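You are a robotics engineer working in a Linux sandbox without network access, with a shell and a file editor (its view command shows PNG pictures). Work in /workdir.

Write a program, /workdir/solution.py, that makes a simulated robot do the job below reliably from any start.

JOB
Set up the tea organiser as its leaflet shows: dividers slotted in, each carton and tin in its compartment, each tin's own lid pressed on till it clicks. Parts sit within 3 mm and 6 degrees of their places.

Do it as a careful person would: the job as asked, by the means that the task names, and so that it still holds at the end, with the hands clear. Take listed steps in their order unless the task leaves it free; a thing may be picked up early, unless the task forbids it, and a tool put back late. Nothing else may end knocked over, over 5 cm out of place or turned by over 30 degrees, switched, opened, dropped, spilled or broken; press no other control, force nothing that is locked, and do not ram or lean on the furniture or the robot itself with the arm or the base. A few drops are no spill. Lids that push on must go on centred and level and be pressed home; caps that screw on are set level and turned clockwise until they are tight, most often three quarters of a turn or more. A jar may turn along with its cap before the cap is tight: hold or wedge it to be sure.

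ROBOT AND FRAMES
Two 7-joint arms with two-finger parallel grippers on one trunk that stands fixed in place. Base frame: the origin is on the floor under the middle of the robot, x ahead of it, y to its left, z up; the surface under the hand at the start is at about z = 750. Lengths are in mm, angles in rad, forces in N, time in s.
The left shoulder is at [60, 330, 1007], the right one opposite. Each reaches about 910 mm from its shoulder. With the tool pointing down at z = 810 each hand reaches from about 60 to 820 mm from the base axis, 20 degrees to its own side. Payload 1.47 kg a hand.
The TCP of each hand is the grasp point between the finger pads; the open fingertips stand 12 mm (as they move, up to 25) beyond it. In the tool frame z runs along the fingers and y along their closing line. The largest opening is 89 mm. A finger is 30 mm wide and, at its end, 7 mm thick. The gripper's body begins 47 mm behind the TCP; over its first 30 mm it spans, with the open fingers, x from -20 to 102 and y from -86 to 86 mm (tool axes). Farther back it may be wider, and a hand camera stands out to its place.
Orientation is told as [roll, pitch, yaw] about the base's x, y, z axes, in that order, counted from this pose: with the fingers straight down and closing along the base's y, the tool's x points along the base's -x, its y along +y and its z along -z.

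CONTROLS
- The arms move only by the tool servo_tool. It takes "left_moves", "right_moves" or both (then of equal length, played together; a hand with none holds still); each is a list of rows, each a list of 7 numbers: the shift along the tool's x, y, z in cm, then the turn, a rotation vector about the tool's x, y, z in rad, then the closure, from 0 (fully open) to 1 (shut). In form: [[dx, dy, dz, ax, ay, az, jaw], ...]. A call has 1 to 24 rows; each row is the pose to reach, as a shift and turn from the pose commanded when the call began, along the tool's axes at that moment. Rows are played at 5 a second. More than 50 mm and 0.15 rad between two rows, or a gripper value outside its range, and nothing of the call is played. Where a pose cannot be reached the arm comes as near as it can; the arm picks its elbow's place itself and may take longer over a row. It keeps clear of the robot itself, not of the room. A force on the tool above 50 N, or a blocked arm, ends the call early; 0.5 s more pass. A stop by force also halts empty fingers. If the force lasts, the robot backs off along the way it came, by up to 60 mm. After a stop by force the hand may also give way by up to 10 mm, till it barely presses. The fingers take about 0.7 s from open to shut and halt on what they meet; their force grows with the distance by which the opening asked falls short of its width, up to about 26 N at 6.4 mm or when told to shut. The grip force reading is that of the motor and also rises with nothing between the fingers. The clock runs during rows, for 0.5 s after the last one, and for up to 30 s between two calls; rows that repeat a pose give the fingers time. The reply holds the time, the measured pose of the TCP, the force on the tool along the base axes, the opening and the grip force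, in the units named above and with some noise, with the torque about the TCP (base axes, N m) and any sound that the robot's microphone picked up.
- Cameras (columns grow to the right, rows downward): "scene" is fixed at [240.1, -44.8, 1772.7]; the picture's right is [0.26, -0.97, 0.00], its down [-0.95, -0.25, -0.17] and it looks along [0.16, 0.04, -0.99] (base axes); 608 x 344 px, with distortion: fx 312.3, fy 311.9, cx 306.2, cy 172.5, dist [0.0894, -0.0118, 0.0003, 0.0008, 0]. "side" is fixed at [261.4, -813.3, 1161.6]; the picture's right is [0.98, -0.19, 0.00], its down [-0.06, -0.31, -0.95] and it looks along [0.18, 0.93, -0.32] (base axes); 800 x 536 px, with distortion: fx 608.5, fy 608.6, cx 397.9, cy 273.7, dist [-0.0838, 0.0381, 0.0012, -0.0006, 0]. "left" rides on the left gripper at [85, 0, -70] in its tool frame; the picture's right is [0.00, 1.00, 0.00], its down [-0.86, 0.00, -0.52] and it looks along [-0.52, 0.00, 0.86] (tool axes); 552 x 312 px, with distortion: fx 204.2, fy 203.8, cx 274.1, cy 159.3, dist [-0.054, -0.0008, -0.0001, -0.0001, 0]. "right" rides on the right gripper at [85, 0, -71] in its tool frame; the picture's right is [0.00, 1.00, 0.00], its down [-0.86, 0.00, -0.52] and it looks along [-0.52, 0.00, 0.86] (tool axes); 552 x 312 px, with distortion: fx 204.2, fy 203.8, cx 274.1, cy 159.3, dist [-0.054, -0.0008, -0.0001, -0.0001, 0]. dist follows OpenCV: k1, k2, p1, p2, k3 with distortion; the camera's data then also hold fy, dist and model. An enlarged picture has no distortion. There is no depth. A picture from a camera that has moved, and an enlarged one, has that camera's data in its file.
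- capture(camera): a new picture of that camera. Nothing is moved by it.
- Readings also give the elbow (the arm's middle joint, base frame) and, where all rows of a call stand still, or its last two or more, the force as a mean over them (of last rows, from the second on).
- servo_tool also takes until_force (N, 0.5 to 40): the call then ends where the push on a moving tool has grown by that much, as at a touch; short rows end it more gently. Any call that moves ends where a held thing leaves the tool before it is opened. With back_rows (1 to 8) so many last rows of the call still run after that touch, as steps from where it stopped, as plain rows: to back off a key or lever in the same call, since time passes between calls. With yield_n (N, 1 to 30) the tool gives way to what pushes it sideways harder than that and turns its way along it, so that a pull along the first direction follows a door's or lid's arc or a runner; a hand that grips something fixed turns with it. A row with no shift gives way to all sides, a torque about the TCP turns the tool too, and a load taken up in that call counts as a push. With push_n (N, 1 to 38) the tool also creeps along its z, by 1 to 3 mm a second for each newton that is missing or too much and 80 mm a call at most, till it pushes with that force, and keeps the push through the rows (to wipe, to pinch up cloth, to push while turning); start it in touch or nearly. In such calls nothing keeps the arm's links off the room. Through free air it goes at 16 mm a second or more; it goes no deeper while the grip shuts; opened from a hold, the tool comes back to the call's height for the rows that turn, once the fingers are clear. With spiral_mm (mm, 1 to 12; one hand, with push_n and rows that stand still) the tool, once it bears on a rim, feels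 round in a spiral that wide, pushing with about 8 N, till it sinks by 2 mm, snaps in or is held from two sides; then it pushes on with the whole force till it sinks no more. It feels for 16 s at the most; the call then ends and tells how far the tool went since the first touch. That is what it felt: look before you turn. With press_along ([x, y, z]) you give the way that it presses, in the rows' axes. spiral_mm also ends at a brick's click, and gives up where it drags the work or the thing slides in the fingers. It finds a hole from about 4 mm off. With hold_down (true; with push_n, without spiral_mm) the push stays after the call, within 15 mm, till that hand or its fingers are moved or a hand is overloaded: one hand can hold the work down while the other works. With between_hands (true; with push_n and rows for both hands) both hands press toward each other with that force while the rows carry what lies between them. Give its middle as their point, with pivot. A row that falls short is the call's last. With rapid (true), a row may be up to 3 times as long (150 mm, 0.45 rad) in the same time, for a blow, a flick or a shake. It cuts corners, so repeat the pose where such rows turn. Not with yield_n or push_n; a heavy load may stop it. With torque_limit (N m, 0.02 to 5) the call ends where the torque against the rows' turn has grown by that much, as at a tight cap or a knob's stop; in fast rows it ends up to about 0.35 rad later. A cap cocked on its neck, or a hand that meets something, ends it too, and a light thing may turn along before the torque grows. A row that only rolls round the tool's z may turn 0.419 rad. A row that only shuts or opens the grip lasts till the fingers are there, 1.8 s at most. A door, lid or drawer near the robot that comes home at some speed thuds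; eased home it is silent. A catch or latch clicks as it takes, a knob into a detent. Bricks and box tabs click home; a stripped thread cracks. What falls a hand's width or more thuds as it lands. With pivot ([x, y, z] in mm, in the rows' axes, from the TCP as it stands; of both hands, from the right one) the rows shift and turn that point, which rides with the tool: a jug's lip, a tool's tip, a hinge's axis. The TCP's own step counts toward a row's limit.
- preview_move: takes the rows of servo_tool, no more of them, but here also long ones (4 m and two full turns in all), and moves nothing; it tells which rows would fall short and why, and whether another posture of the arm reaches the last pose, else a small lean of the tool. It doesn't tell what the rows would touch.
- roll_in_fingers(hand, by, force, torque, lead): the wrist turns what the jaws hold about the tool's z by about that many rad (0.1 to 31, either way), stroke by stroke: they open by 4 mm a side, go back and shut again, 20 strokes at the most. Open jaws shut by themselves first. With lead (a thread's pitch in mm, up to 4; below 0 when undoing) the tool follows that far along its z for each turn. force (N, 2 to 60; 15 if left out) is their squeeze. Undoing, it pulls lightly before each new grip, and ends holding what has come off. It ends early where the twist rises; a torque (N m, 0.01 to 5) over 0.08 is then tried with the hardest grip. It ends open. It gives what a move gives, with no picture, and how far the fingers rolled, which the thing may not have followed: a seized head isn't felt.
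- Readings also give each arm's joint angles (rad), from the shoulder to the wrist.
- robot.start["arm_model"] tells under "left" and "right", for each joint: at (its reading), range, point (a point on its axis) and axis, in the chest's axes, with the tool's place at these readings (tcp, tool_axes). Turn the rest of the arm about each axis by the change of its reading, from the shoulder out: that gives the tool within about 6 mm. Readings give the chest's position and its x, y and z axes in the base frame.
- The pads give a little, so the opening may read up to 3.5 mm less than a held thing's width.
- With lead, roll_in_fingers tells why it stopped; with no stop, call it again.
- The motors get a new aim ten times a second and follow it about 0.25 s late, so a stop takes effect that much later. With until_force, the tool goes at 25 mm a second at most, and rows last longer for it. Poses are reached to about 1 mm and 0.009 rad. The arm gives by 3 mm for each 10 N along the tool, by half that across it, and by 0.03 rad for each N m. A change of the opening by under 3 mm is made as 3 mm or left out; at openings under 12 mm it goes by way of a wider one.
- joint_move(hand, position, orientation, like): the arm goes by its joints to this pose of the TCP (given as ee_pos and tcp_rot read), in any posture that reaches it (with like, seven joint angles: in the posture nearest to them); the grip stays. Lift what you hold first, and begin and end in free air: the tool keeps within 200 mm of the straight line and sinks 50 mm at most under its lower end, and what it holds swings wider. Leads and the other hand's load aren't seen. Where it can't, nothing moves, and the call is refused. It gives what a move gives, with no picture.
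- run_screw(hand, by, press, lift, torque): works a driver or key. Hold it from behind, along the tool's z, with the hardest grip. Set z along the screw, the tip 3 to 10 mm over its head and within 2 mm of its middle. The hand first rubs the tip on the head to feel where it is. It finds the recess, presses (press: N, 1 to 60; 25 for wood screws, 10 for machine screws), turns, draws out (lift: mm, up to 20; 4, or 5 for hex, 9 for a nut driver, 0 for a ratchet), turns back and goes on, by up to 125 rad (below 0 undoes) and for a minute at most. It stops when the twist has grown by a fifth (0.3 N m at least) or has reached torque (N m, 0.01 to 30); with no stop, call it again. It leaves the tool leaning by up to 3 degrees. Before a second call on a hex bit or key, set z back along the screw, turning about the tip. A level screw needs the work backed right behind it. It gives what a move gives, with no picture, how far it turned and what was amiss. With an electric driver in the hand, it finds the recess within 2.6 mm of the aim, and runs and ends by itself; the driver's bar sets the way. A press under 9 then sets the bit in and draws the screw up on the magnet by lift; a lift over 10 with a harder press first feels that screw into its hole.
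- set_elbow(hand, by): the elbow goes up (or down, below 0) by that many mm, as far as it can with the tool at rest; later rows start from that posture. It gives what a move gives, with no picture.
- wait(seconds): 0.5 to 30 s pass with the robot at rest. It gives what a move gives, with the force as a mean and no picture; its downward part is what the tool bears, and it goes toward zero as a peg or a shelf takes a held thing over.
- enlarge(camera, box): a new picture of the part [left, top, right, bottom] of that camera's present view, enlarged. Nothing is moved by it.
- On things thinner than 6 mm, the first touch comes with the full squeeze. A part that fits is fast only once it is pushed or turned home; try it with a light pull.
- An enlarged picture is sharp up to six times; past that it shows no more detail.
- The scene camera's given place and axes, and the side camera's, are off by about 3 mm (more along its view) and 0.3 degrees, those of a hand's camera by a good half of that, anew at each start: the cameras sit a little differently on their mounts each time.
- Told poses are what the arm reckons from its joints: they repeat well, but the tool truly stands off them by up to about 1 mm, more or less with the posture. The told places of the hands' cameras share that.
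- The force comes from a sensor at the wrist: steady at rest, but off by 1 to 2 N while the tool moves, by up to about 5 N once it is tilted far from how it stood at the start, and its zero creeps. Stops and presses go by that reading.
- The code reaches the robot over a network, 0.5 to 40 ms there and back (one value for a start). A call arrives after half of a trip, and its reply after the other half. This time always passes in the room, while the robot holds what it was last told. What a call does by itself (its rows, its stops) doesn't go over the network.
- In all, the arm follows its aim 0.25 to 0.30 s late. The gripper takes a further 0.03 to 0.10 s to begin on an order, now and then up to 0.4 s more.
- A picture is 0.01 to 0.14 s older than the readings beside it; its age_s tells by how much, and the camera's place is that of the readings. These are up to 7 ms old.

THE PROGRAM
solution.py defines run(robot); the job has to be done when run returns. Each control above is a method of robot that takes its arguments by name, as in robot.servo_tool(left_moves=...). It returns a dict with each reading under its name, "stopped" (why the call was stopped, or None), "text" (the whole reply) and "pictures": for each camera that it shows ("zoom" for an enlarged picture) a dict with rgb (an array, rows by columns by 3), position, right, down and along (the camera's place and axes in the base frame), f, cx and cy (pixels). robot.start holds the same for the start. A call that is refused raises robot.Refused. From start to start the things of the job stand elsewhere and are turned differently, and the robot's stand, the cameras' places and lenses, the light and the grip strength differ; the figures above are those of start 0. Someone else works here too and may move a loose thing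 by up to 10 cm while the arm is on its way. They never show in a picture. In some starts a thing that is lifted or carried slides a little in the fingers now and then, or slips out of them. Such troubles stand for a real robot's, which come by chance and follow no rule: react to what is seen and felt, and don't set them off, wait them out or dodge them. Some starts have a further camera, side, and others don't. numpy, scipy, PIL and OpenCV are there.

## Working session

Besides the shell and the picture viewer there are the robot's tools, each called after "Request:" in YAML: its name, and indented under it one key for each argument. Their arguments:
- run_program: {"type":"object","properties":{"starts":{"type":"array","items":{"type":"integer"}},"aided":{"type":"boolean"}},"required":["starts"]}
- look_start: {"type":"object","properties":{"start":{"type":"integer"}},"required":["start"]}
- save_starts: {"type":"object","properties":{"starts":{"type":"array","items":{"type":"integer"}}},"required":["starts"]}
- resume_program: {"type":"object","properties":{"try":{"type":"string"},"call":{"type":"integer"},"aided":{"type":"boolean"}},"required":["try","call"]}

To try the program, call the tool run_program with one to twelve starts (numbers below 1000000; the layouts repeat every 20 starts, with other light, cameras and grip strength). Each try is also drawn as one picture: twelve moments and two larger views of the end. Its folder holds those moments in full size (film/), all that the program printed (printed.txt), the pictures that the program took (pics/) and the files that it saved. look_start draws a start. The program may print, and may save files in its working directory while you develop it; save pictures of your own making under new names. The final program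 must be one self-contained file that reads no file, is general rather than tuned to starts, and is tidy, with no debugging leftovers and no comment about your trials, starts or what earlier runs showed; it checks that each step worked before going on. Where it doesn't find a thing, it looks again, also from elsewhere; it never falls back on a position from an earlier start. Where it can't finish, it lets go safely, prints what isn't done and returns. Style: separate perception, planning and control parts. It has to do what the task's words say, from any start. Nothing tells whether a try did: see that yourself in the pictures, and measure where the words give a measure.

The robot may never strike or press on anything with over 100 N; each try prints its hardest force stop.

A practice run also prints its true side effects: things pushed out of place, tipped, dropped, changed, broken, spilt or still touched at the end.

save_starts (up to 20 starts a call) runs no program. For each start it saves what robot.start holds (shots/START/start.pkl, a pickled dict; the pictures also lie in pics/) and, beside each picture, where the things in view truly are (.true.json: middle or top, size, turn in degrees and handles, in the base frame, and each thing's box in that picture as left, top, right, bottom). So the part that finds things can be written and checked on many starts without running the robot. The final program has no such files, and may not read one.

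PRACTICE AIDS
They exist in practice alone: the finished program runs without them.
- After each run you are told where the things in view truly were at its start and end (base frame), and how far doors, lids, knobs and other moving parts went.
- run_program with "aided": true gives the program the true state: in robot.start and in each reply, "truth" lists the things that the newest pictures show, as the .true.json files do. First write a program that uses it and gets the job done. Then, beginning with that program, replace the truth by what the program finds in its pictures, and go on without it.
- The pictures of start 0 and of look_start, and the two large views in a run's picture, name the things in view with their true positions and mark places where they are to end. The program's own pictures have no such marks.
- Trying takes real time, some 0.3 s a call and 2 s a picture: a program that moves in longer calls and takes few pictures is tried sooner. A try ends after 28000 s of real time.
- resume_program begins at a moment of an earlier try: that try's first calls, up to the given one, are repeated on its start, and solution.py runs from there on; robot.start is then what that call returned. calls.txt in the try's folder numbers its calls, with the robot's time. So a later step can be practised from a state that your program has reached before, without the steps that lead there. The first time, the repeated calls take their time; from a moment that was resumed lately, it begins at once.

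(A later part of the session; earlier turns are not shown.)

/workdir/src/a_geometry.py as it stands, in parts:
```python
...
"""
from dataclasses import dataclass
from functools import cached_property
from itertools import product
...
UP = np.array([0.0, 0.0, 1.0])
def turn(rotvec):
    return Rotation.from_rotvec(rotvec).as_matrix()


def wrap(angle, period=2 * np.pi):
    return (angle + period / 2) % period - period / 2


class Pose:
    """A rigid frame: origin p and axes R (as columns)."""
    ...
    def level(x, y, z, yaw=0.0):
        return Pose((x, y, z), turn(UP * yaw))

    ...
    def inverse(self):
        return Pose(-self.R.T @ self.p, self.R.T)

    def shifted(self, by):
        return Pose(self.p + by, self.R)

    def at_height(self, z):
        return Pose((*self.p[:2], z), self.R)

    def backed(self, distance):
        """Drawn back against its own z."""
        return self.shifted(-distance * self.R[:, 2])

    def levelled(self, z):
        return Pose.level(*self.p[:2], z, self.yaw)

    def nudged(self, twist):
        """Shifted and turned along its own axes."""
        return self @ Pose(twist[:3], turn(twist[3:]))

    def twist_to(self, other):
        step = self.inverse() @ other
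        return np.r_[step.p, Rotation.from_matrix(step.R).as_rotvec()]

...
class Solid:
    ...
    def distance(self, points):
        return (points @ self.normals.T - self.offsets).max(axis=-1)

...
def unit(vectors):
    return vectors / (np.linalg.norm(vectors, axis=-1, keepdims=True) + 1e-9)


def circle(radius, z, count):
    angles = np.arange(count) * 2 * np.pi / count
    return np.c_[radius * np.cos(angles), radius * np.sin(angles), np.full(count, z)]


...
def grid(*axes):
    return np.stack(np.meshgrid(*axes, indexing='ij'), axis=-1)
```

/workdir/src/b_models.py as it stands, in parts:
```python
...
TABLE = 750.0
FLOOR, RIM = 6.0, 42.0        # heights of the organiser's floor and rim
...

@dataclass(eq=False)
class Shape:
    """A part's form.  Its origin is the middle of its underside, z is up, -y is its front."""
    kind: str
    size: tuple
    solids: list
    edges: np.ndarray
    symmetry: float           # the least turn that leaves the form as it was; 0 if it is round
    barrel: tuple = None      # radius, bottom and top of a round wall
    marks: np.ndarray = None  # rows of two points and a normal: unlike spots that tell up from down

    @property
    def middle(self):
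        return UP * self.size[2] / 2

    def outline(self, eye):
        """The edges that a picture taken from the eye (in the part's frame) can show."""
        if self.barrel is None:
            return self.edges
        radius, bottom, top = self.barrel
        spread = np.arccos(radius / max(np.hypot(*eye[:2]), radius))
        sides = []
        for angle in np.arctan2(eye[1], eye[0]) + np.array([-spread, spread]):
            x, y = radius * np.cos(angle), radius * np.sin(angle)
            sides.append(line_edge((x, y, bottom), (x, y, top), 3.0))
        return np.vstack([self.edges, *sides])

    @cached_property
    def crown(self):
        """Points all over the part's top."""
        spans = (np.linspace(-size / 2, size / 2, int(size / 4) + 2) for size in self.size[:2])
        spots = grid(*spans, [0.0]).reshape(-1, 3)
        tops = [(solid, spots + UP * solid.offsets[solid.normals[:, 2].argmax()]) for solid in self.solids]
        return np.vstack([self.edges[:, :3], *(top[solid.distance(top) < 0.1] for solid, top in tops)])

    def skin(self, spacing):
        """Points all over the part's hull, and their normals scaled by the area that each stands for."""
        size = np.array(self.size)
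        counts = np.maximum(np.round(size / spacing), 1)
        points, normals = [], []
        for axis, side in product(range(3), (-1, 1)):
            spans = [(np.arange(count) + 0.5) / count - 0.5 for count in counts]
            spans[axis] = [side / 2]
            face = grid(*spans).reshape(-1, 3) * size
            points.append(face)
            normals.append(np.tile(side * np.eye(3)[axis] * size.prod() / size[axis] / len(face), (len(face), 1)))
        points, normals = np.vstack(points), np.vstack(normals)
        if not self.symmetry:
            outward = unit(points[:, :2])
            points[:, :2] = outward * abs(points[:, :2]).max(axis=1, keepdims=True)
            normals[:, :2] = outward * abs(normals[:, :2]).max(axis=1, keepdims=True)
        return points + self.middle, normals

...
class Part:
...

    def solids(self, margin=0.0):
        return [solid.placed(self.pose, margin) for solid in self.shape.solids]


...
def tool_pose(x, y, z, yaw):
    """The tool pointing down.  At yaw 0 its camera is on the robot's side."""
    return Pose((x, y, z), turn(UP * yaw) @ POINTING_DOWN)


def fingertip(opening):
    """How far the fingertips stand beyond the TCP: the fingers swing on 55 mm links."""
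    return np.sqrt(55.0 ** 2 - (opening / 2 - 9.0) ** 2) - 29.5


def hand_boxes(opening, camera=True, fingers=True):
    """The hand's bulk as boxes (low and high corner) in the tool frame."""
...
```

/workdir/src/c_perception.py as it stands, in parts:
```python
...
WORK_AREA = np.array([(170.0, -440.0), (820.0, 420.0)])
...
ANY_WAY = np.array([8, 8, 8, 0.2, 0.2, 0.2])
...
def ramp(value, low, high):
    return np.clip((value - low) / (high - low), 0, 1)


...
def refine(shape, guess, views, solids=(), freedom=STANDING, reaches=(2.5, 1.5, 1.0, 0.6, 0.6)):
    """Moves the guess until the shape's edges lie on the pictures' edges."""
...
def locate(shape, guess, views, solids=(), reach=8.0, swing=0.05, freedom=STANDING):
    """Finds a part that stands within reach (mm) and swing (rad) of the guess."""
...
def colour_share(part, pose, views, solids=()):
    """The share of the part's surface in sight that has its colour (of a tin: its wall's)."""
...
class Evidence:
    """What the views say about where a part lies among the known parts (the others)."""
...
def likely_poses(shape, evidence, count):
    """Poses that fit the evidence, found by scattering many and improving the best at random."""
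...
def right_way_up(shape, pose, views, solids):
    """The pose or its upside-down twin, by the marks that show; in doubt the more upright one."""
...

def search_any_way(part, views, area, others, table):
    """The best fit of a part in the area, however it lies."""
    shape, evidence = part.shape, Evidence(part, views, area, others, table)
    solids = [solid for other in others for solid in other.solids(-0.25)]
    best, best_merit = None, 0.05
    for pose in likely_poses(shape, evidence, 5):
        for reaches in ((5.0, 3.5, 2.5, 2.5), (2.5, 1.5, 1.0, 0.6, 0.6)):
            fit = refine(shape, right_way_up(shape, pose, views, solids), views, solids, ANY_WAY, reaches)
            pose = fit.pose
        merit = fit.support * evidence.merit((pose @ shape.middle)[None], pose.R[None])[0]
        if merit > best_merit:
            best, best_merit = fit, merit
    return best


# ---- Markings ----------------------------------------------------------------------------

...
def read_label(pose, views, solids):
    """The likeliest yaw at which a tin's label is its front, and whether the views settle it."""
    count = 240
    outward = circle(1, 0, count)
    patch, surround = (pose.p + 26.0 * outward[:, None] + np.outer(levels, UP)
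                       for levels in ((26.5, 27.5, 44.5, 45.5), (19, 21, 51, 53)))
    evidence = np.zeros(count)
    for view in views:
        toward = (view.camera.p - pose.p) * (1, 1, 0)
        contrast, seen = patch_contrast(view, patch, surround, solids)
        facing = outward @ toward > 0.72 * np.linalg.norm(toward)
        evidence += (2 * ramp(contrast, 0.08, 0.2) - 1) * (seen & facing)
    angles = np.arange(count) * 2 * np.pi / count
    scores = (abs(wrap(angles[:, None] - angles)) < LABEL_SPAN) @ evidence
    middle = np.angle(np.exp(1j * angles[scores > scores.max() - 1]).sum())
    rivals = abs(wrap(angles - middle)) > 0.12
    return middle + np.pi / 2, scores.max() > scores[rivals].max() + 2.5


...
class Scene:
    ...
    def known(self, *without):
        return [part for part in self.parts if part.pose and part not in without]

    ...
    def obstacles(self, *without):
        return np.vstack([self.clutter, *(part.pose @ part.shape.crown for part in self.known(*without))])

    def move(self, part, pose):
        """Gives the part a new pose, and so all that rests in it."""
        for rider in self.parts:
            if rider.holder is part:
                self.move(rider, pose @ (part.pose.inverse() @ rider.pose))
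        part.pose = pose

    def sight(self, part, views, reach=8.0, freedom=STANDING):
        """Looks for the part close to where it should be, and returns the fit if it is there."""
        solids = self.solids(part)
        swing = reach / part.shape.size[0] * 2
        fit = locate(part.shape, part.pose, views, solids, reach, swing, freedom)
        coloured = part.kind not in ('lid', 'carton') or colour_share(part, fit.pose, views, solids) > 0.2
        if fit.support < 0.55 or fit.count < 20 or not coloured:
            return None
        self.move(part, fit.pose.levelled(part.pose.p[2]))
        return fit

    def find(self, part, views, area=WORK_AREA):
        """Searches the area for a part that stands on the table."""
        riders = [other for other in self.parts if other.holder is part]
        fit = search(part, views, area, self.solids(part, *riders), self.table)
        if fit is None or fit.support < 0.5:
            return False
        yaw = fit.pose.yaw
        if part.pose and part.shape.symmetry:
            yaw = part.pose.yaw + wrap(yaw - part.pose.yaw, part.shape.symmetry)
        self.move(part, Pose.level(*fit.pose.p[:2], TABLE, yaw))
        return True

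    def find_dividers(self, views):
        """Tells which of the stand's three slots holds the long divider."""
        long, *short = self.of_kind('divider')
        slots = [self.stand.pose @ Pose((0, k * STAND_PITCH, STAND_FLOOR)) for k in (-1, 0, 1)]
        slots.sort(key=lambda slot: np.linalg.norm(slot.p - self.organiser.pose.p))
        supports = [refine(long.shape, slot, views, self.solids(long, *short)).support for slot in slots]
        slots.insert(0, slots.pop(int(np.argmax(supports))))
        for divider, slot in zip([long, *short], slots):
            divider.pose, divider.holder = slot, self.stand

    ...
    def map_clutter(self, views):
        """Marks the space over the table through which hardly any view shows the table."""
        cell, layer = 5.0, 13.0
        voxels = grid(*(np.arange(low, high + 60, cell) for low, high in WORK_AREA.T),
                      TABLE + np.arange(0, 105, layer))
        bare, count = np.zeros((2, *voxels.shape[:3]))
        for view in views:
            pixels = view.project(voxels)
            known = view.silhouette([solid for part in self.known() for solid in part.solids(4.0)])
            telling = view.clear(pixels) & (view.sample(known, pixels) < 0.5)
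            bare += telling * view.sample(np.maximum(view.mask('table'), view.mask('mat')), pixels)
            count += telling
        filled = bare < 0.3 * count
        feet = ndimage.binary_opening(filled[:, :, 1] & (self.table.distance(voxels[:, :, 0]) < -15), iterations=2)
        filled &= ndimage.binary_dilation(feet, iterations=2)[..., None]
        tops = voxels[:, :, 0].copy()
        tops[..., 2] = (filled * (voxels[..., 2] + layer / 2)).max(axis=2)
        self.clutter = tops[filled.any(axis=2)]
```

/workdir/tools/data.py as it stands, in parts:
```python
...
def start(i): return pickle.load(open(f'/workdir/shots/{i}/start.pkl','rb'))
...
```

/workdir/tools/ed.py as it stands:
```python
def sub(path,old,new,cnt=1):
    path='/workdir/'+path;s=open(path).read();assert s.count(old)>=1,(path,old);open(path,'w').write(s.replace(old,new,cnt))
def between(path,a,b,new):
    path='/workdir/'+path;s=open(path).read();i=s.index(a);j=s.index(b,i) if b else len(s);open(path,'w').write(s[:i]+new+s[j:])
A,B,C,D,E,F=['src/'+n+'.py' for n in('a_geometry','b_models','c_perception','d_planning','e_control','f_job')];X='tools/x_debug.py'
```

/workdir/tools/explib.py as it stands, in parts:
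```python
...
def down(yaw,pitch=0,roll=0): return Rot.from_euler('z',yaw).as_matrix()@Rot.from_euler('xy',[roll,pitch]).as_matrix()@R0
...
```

```bash
cd /workdir/tools && python3 - <<'E'
from ed import *
# ---- geometry
sub(A,'''def circle(radius, z, count):''','''def axes_from(first, second):
    """Right-angled axes: one along the first vector, the next toward the second."""
    third = unit(np.cross(first, second))
    return np.column_stack([unit(first), np.cross(third, unit(first)), third])


def circle(radius, z, count):''')
sub(A,"from dataclasses import dataclass\n","from contextlib import suppress\nfrom dataclasses import dataclass\n")
# ---- models
between(B,"    @cached_property\n    def crown","    def skin",'''    @cached_property
    def points(self):
        """Points all over the part: on its edges, its tops and its outer walls."""
        spans = (np.linspace(-size / 2, size / 2, int(size / 5) + 2) for size in self.size[:2])
        spots, hull = grid(*spans, [0.0]).reshape(-1, 3), self.skin(6.0)[0]
        points = [self.edges[:, :3]]
        for solid in self.solids:
            top = spots + UP * solid.offsets[solid.normals[:, 2].argmax()]
            points += [top[solid.distance(top) < 0.1], hull[solid.distance(hull) < 1.5]]
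        return np.vstack(points)

''')
between(B,"@dataclass(eq=False)\nclass Part:","    def solids(self, margin",'''@dataclass(eq=False)
class Part:
    name: str
    shape: Shape
    colour: str
    home: 'Part' = None       # the part that the leaflet puts it in or on
    place: Pose = None        # where, in that part's frame
    holder: 'Part' = None     # the part that it now sits in or on, if any
    pose: Pose = None         # where it was last seen, in the base frame; None while it is held
    doubted: bool = False     # whether it has to be looked for
    label_read: bool = False  # of a tin: whether its pose tells where its label faces
    closed: bool = False      # of a tin and its lid: whether they have clicked together

    @property
    def kind(self):
        return self.shape.kind

    @property
    def upright(self):
        return self.pose.R[2, 2] > np.cos(0.07)

    def at_home(self, shift, angle):
        """Whether it is upright and within the shift and the angle of its place."""
        twist = (self.home.pose @ self.place).twist_to(self.pose)
        turned = wrap(twist[5], self.shape.symmetry) if self.shape.symmetry else twist[5] * self.label_read
        return self.upright and np.linalg.norm(twist[:3]) < shift and abs(turned) < angle

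    @property
    def done(self):
        if self.kind == 'tin' and self.closed:
            return True
        finished = {'tin': self.label_read, 'lid': self.closed}.get(self.kind, True)
        return finished and not self.doubted and self.holder is self.home and self.at_home(2.0, 0.07)

''')
with open('/workdir/'+B,'a') as f: f.write('''

def hand_points(opening):
    """Points all through the hand, in the tool frame."""
    return np.vstack([grid(*(np.linspace(low, high, int((high - low) / 9) + 2) for low, high in box.T)).reshape(-1, 3)
                      for box in hand_boxes(opening)])
''')
# ---- perception
sub(C,"part.pose @ part.shape.crown","part.pose @ part.shape.points")
between(C,"def search_any_way(","# ---- Markings",'''def settled(shape, pose):
    """The pose, made level if it nearly is, and set on the table if it nearly rests there."""
    axis = pose.R[:, abs(pose.R[2]).argmax()]
    lean = np.cross(axis * np.sign(axis[2]), UP)
    if np.linalg.norm(lean) < 0.06:
        axes = turn(lean) @ pose.R
        pose = Pose(pose @ shape.middle - axes @ shape.middle, axes)
    gap = (pose @ shape.edges[:, :3])[:, 2].min() - TABLE
    return pose.shifted(-UP * gap) if gap < 2.0 else pose


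def search_any_way(part, views, area, others, table, guesses):
    """The pose of a part in the area, however it lies, or None."""
    shape, evidence = part.shape, Evidence(part, views, area, others, table)
    solids = [solid for other in others for solid in other.solids(-0.25)]
    best, best_merit = None, 0.05
    for pose in [*guesses, *likely_poses(shape, evidence, 5)]:
        for reaches in ((5.0, 3.5, 2.5, 2.5), (2.5, 1.5, 1.0, 0.6, 0.6)):
            fit = refine(shape, right_way_up(shape, pose, views, solids), views, solids, ANY_WAY, reaches)
            pose = fit.pose
        merit = fit.support * evidence.merit((pose @ shape.middle)[None], pose.R[None])[0]
        if merit > best_merit:
            best, best_merit = settled(shape, pose), merit
    return best


''')
between(C,"    def sight(self","    def find(self",'''    def sight(self, part, views):
        """Looks for an upright part close to where it should be.  Returns whether it is there."""
        solids = self.solids(part)
        fit = locate(part.shape, part.pose, views, solids, 8.0, 16 / part.shape.size[0])
        coloured = part.kind not in ('lid', 'carton') or colour_share(part, fit.pose, views, solids) > 0.2
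        if fit.support < 0.55 or fit.count < 20 or not coloured:
            return False
        if part.kind != 'divider' or part.holder is not part.home:      # else its grooves tell its place
            self.move(part, fit.pose.levelled(part.pose.p[2]))
        return True

''')
sub(C,"    def find_dividers(",'''    def refind(self, part, views, area):
        """Finds a part that may have been moved, alone or with its holder, or that may have fallen."""
        if part.home is None:
            return self.sight(part, views) or self.find(part, views, area)
        if part.holder and self.refind(part.holder, views, area) and self.sight(part, views):
            return True
        self.sight(self.organiser, views)
        guesses = [part.pose, part.home.pose @ part.place]
        pose = search_any_way(part, views, area, self.known(part), self.table, guesses)
        if pose is None:
            return False
        part.pose, part.holder, part.label_read = pose, None, False
        if part.at_home(2.5 if part.kind == 'divider' else 7.0, 0.2):
            part.pose, part.holder = pose.levelled((part.home.pose @ part.place).p[2]), part.home
        return True

    def find_dividers(''')
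sub(C,"        self.clutter = tops[filled.any(axis=2)]","        self.clutter = tops[filled.any(axis=2)]")
between(C,"        tops = voxels[:, :, 0].copy()",None,'''        filled = np.maximum.accumulate(filled[..., ::-1], axis=2)[..., ::-1]
        self.clutter = voxels[filled & ~ndimage.binary_erosion(filled)] + UP * layer / 2
''')
sub(C,'''    patch, surround = (pose.p + 26.0 * outward[:, None] + np.outer(levels, UP)
                       for levels in ((26.5, 27.5, 44.5, 45.5), (19, 21, 51, 53)))
    evidence = np.zeros(count)
    for view in views:
''','''    evidence = np.zeros(count)
    for view, bands in product(views, ([(26.5, 27.5), (19, 21)], [(44.5, 45.5), (51, 53)])):
        patch, surround = (pose.p + 26.0 * outward[:, None] + np.outer(levels, UP) for levels in bands)
''')
sub(C,"evidence += (2 * ramp(contrast, 0.08, 0.2) - 1) * (seen & facing)","evidence += (ramp(contrast, 0.08, 0.2) - 0.5) * (seen & facing)")
sub(C,"scores > scores.max() - 1]","scores > scores.max() - 0.7]")
E
cat > /workdir/src/d_planning.py <<'E'
from c_perception import *
# ======================================================================================
# Planning
# ======================================================================================

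TRANSIT = TABLE + 133.0       # a height above everything on the table
HIGH = TRANSIT + 66.0         # the height of an empty hand's TCP when it travels by the joints
GRIP_DEPTH = {'divider': 18.0, 'carton': 24.0, 'tin': 16.5, 'lid': 8.6}
APPROACH_GAP, RELEASE_GAP = 5.0, 2.3      # between each finger and the part
MAX_TILT = 0.88               # of the tool, where it works near the table
MEETING = np.array([450.0, 0.0, 1010.0])  # where one hand passes a part to the other


class Arm:
    """What an arm can reach with its elbow up and its tool pointing about down."""
    SPIN_LIMIT = 2.75

    def __init__(self, side):
        self.side, self.shoulder = side, np.array([60.0, 330.0 * side, 1007.0])
        self.rest = np.array([340.0, 470.0 * side, 1060.0])

    def bearing(self, point):
        return np.arctan2(*(point - self.shoulder)[1::-1])

    def spin(self, pose):
        """The angle of the last joint."""
        return wrap(self.side * (pose.yaw - self.bearing(pose.p)) - np.pi)

    def pose_at(self, point, spin):
        point = np.array(point, float)
        spin = np.clip(spin, -self.SPIN_LIMIT, self.SPIN_LIMIT)
        return tool_pose(*point, self.bearing(point) + self.side * (spin + np.pi))

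    def nearest_pose(self, point, yaw):
        return self.pose_at(point, self.spin(tool_pose(*point, yaw)))

    def lookout(self, point, spin):
        """A pose from which the camera looks down at the point on a slant, as far as the arm reaches."""
        offset = (self.pose_at(point, spin) @ (50, 0, 0) - self.shoulder)[:2]
        offset = unit(offset) * np.clip(np.linalg.norm(offset), 260, 640)
        return self.pose_at((*(self.shoulder[:2] + offset), HIGH + 20), spin)

    def wrist(self, pose):
        """The wrist's place, counted from the shoulder."""
        return pose @ (0, 0, -247.0) - 76.0 * turn(UP * self.bearing(pose.p))[:, 0] - self.shoulder

    def stretch(self, pose):
        return np.linalg.norm(self.wrist(pose))

    def reaches(self, pose, height):
        """Whether the tool can come down to the pose from the height."""
        return abs(self.spin(pose)) < self.SPIN_LIMIT and all(
            140 < self.stretch(end) < 628 for end in (pose, pose.at_height(height)))

    def posture(self, pose):
        """Joint angles for about that pose.  The elbow stands a little outward: with the upper arm
        upright the shoulder is singular, and passing there would wind its first joint to the end."""
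        upper, fore, outward = 298.0, 351.0, 0.4
        stretch = np.clip(self.stretch(pose), fore - upper + 1, upper + fore - 1)
        forward = (np.arccos(unit(self.wrist(pose))[2]) - 0.17
                   - np.arccos((upper ** 2 + stretch ** 2 - fore ** 2) / (2 * upper * stretch)))
        heading, swing = -self.side * self.bearing(pose.p), np.arctan2(outward, forward)
        shoulder = heading - swing, np.hypot(outward, forward), swing
        if shoulder[0] < -2.6:
            shoulder = heading, forward, 0.0
        return [float(angle) for angle in (*shoulder, 1.9, -0.3, 1.2, self.spin(pose))]

    def route(self, start, goal, least_height):
        """Poses from over the start to over the goal, each at least at its least_height(pose).
        The wrist turns the way that it can."""
        ends = [np.r_[pose.p, self.spin(pose), tool_pose(*pose.p, pose.yaw).twist_to(pose)] for pose in (start, goal)]
        change = ends[1] - ends[0]
        count = int(max(np.linalg.norm(change[:2]) / 13, np.linalg.norm(change[3:]) / 0.075)) + 2
        poses = [self.pose_at(state[:3], state[3]).nudged(state[4:]) for state in np.linspace(*ends, count)]
        poses[0], poses[-1] = start, goal
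        heights = np.array([least_height(pose) for pose in poses])
        heights[[0, -1]] = np.maximum(heights[[0, -1]], (start.p[2], goal.p[2]))
        apart = abs(np.arange(count)[:, None] - np.arange(count))
        heights = (heights - 24.0 * np.maximum(apart - 1, 0)).max(axis=1)
        return [pose.at_height(height) for pose, height in zip(poses, heights)]


class Relief:
    """A map of the greatest height of the obstacles within some distance."""
    CELL = 5.0
    CORNERS = WORK_AREA + [[-250], [250]]

    def __init__(self, obstacles, distance):
        heights = np.full((np.ptp(self.CORNERS, axis=0) / self.CELL + 1).astype(int), TABLE)
        np.maximum.at(heights, self.cells(obstacles), obstacles[:, 2])
        span = np.arange(-(distance // self.CELL), distance // self.CELL + 1) * self.CELL
        self.heights = ndimage.maximum_filter(heights, footprint=np.hypot(span[:, None], span) <= distance + 2)

    def cells(self, points):
        cells = np.round((np.clip(points[..., :2], *self.CORNERS) - self.CORNERS[0]) / self.CELL).astype(int)
        return cells[..., 0], cells[..., 1]

    def at(self, points):
        return self.heights[self.cells(points)]


def carrying_height(scene, bulk):
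    """A function that tells how high the tool must be in a pose for its bulk to pass over everything."""
    tall = scene.clutter[scene.clutter[:, 2] > TABLE + 35] * (1, 1, 0) + UP * (TRANSIT - 20)
    relief = Relief(np.vstack([scene.obstacles(), tall, tall + (10, 0, 0), tall - (10, 0, 0),
                               tall + (0, 10, 0), tall - (0, 10, 0)]), 15.0)

    def least_height(pose):
        points = pose @ bulk
        return pose.p[2] + (np.maximum(relief.at(points), TABLE + RIM) + 20 - points[:, 2]).max()

    return least_height


def clearance(tool, opening, obstacles):
    """The least distance between the hand and the obstacles as it comes along its axis to the pose."""
    low, high = hand_boxes(opening).transpose(1, 0, 2)
    low[:, 2] = -np.inf
    local = tool.inverse() @ obstacles
    near = local[((local > low.min(axis=0) - 15) & (local < high.max(axis=0) + 15)).all(axis=1)][:, None]
    gaps = np.maximum(low - near, near - high)
    distances = np.linalg.norm(np.maximum(gaps, 0), axis=2) + np.minimum(gaps.max(axis=2), 0)
    return distances.min(initial=15.0)


def ground_clearance(tool, opening):
    corners = np.array([list(product(*box.T)) for box in hand_boxes(opening)])
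    return (tool @ corners)[..., 2].min() - TABLE


@dataclass
class Plan:
    arm: Arm
    grip: Pose                # the tool in the part's frame
    width: float              # of the part between the fingers
    room: float               # the hand's clearance as it takes the part, with the least opening
    seat: Pose = None         # where the part is to go, in its home's frame

    @property
    def opening(self):
        """The opening with which to come at the part: the fingers pass midway through the room."""
        return self.width + 2 * np.clip((RELEASE_GAP + self.room) / 2, RELEASE_GAP, APPROACH_GAP)


# ---- Moving an upright part to its place -------------------------------------------------

def grip_on(part, yaw, lean):
    """The tool's pose in the part's frame.  A divider is held with one end under the camera."""
    length, width, height = part.shape.size
    along = length / 2 - 87.5 if part.kind == 'divider' else 0.0
    depth = GRIP_DEPTH[part.kind] - 15.7 * abs(np.sin(lean)) * (part.kind == 'lid')
    tips = tool_pose(0, 0, height - depth, yaw).nudged([along, 0, 0, 0, lean, 0])
    return tips.backed(fingertip(width))


def plan_move(scene, part, arms):
    """The arm and grip that take the part to its place with the most room; None if none reaches."""
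    width = part.shape.size[1]
    count = round(2 * np.pi / (part.shape.symmetry or np.pi / 24))
    yaws = np.arange(count) * 2 * np.pi / count
    turns = [0] if part.kind == 'tin' else range(count)
    around_pick, around_place = scene.obstacles(part), scene.obstacles(part, part.home)
    best_merit, best, best_room = -np.inf, None, 0.0
    for lean in (0.0, 0.12, -0.12, 0.22, -0.22, 0.32, -0.32):
        grips = [grip_on(part, yaw, lean) for yaw in yaws]
        height = TRANSIT + grips[0].p[2]
        picks = [part.pose @ grip for grip in grips]
        drops = [part.home.pose @ part.place @ grip for grip in grips]
        pick_room = [clearance(pose, width + 2 * RELEASE_GAP, around_pick) for pose in picks]
        drop_room = [clearance(pose, width + 2 * RELEASE_GAP, around_place) for pose in drops]
        for arm in arms:
            drop_spins = {j: arm.spin(pose) for j, pose in enumerate(drops) if arm.reaches(pose, height)}
            for i in (i for i, pose in enumerate(picks) if arm.reaches(pose, height)):
                effort = 8 * abs(lean) + 0.003 * arm.stretch(picks[i])
                for k in (k for k in turns if (i + k) % count in drop_spins):
                    j = (i + k) % count
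                    room = min(pick_room[i], drop_room[j])
                    merit = (min(room, 4.0) + 0.2 * min(pick_room[i], 12.0) + 0.3 * min(drop_room[j], 6.0)
                             - effort - 0.1 * abs(drop_spins[j] - arm.spin(picks[i])))
                    if merit > best_merit:
                        best = Plan(arm, grips[i], width, pick_room[i], part.place @ Pose.level(0, 0, 0, yaws[k]))
                        best_merit, best_room = merit, room
        if best_room > 0.5:
            break
    return best


# ---- Standing up a part that has fallen --------------------------------------------------

def any_grips(shape, direction, spread):
    """All grips that come within the spread (rad) of the direction, in the part's frame.
    Each is told as its firmness, the tool's pose and the width between the fingers."""
    skin = shape.skin(2.0)[0] - shape.middle
    closings = np.eye(3) if shape.symmetry else [UP, *circle(1, 0, 24)[:12]]
    for closing, angle in product(closings, np.arange(24) * np.pi / 12):
        approach = turn(closing * angle) @ (UP if closing[2] < 0.5 else np.eye(3)[1])
        across, width = np.cross(closing, approach), 2 * (skin @ closing).max()
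        if width > 80 or approach @ direction < np.cos(spread):
            continue
        face = skin[skin @ closing > width / 2 - 0.15] @ np.column_stack([across, approach])
        for offset, depth, side in product((0, -20, 20, -40, 40), (22, 15, 8.5, 5.5, 2.7), (1, -1)):
            under = face[abs(face[:, 0] - offset) < 11]
            if len(under) > 3:
                tip = under[:, 1].min() + depth
                lever = np.linalg.norm(under[under[:, 1] < tip].mean(axis=0))
                tips = Pose(shape.middle + offset * across + tip * approach,
                            np.column_stack([side * across, side * closing, approach]))
                yield np.log(min(depth, 15)) * 2 - lever / 20, tips.backed(fingertip(width)), width


def stands_up(grip):
    """Whether a hand with that grip can stand the part upright on the table."""
    return -grip.R[2, 2] > np.cos(MAX_TILT)


def plan_rescue(scene, part, arms, tried):
    """A grip on a part however it lies, unlike the tool poses tried before; None if there is none."""
    options = []
    for firmness, grip, width in any_grips(part.shape, -part.pose.R[2], MAX_TILT):
        tool = part.pose @ grip
        repeats = sum(abs(tool.twist_to(pose) * [1, 1, 1, 50, 50, 50]).max() < 12 for pose in tried)
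        merit = firmness - 3 * tool.tilt - 3 * repeats + (9 - 2 * grip.tilt) * stands_up(grip)
        options.append((merit, grip, width))
    obstacles, own = scene.obstacles(part), part.pose @ part.shape.points
    best_merit, best = -np.inf, None
    for merit, grip, width in sorted(options, key=lambda option: -option[0]):
        if merit + 4.0 < best_merit:
            break
        tool, opening = part.pose @ grip, width + 2 * RELEASE_GAP
        able = [arm for arm in arms if arm.reaches(tool, HIGH)]
        if able and ground_clearance(tool, width) > 0.5 and clearance(tool, opening + 6, own) > 0.5:
            room = clearance(tool, opening, obstacles)
            if room > -0.5 and merit + min(room, 4.0) > best_merit:
                arm = min(able, key=lambda arm: abs(arm.stretch(tool) - 420) + 40 * abs(arm.spin(tool)))
                best_merit, best = merit + min(room, 4.0), Plan(arm, grip, width, room)
    return best


def plan_handover(shape, giver, taker):
    """How the taker (an arm) gets a grip from above on what the giver's plan holds: the taker's plan,
    and the poses in which the part could be offered.  The tools lean toward each other."""
    bulk = giver.grip @ np.vstack([hand_points(giver.width), hand_points(giver.width + 2 * APPROACH_GAP)])
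    options = []
    for firmness, grip, width in any_grips(shape, -UP, 0.1):
        if ground_clearance(Pose(UP * TABLE) @ grip, width) > 1:
            room = clearance(grip, width + 2 * APPROACH_GAP, bulk)
            options.append((firmness + min(room, 8.0), Plan(taker, grip, width, 15.0)))
    plan = max(options, key=lambda option: option[0])[1]
    giving, taking = giver.grip.R[:, 2], plan.grip.R[:, 2]
    in_part = axes_from(taking - giving, taking + giving + 0.01 * giver.grip.R[:, 0])
    opposed = giving @ taking < -0.8
    poses = []
    for roll in np.arange(-6, 6) * np.pi / 6 if opposed else (0.0, -0.4, 0.4):
        axes = turn([0, roll, 0]) @ axes_from(np.array([0, giver.arm.side, 0]), -UP) @ in_part.T
        poses.append(Pose(MEETING - axes @ shape.middle, axes))
    if opposed:
        poses.sort(key=lambda pose: -(pose @ giver.grip).R[2, 0] - (pose @ plan.grip).R[2, 0])
    return plan, poses


def plan_set_down(scene, shape, plan, start):
    """The tool's pose that stands the held part on a free spot of the table near the start, or None."""
    obstacles = scene.obstacles()
    spots = grid(*(np.arange(low, high, 12.0) for low, high in WORK_AREA.T), [TABLE]).reshape(-1, 3)
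    spots = spots[abs(np.linalg.norm((spots - plan.arm.shoulder)[:, :2], axis=1) - 440) < 170]
    feet = shape.points[shape.points[:, 2] < 1][::4]
    options = []
    for margin in (30.0, 15.0):
        relief = Relief(obstacles, margin)
        for yaw in np.arange(12) * np.pi / 6:
            turned = Pose.level(0, 0, 0, yaw)
            prints = spots[:, None] + turned @ feet
            free = ((relief.at(prints) <= TABLE) & (scene.table.distance(prints) < -margin)).all(axis=1)
            tool = turned @ plan.grip
            effort = 40 * abs(wrap(tool.yaw - start.yaw)) - 15 * margin
            options += [(effort + np.linalg.norm((spot - start.p)[:2]), tool.shifted(spot)) for spot in spots[free]]
    for _, tool in sorted(options, key=lambda option: option[0]):
        if plan.arm.reaches(tool, HIGH) and clearance(tool, plan.width + 2 * APPROACH_GAP, obstacles) > 10:
            return tool
    return None
E
```

```text
(no output)
```

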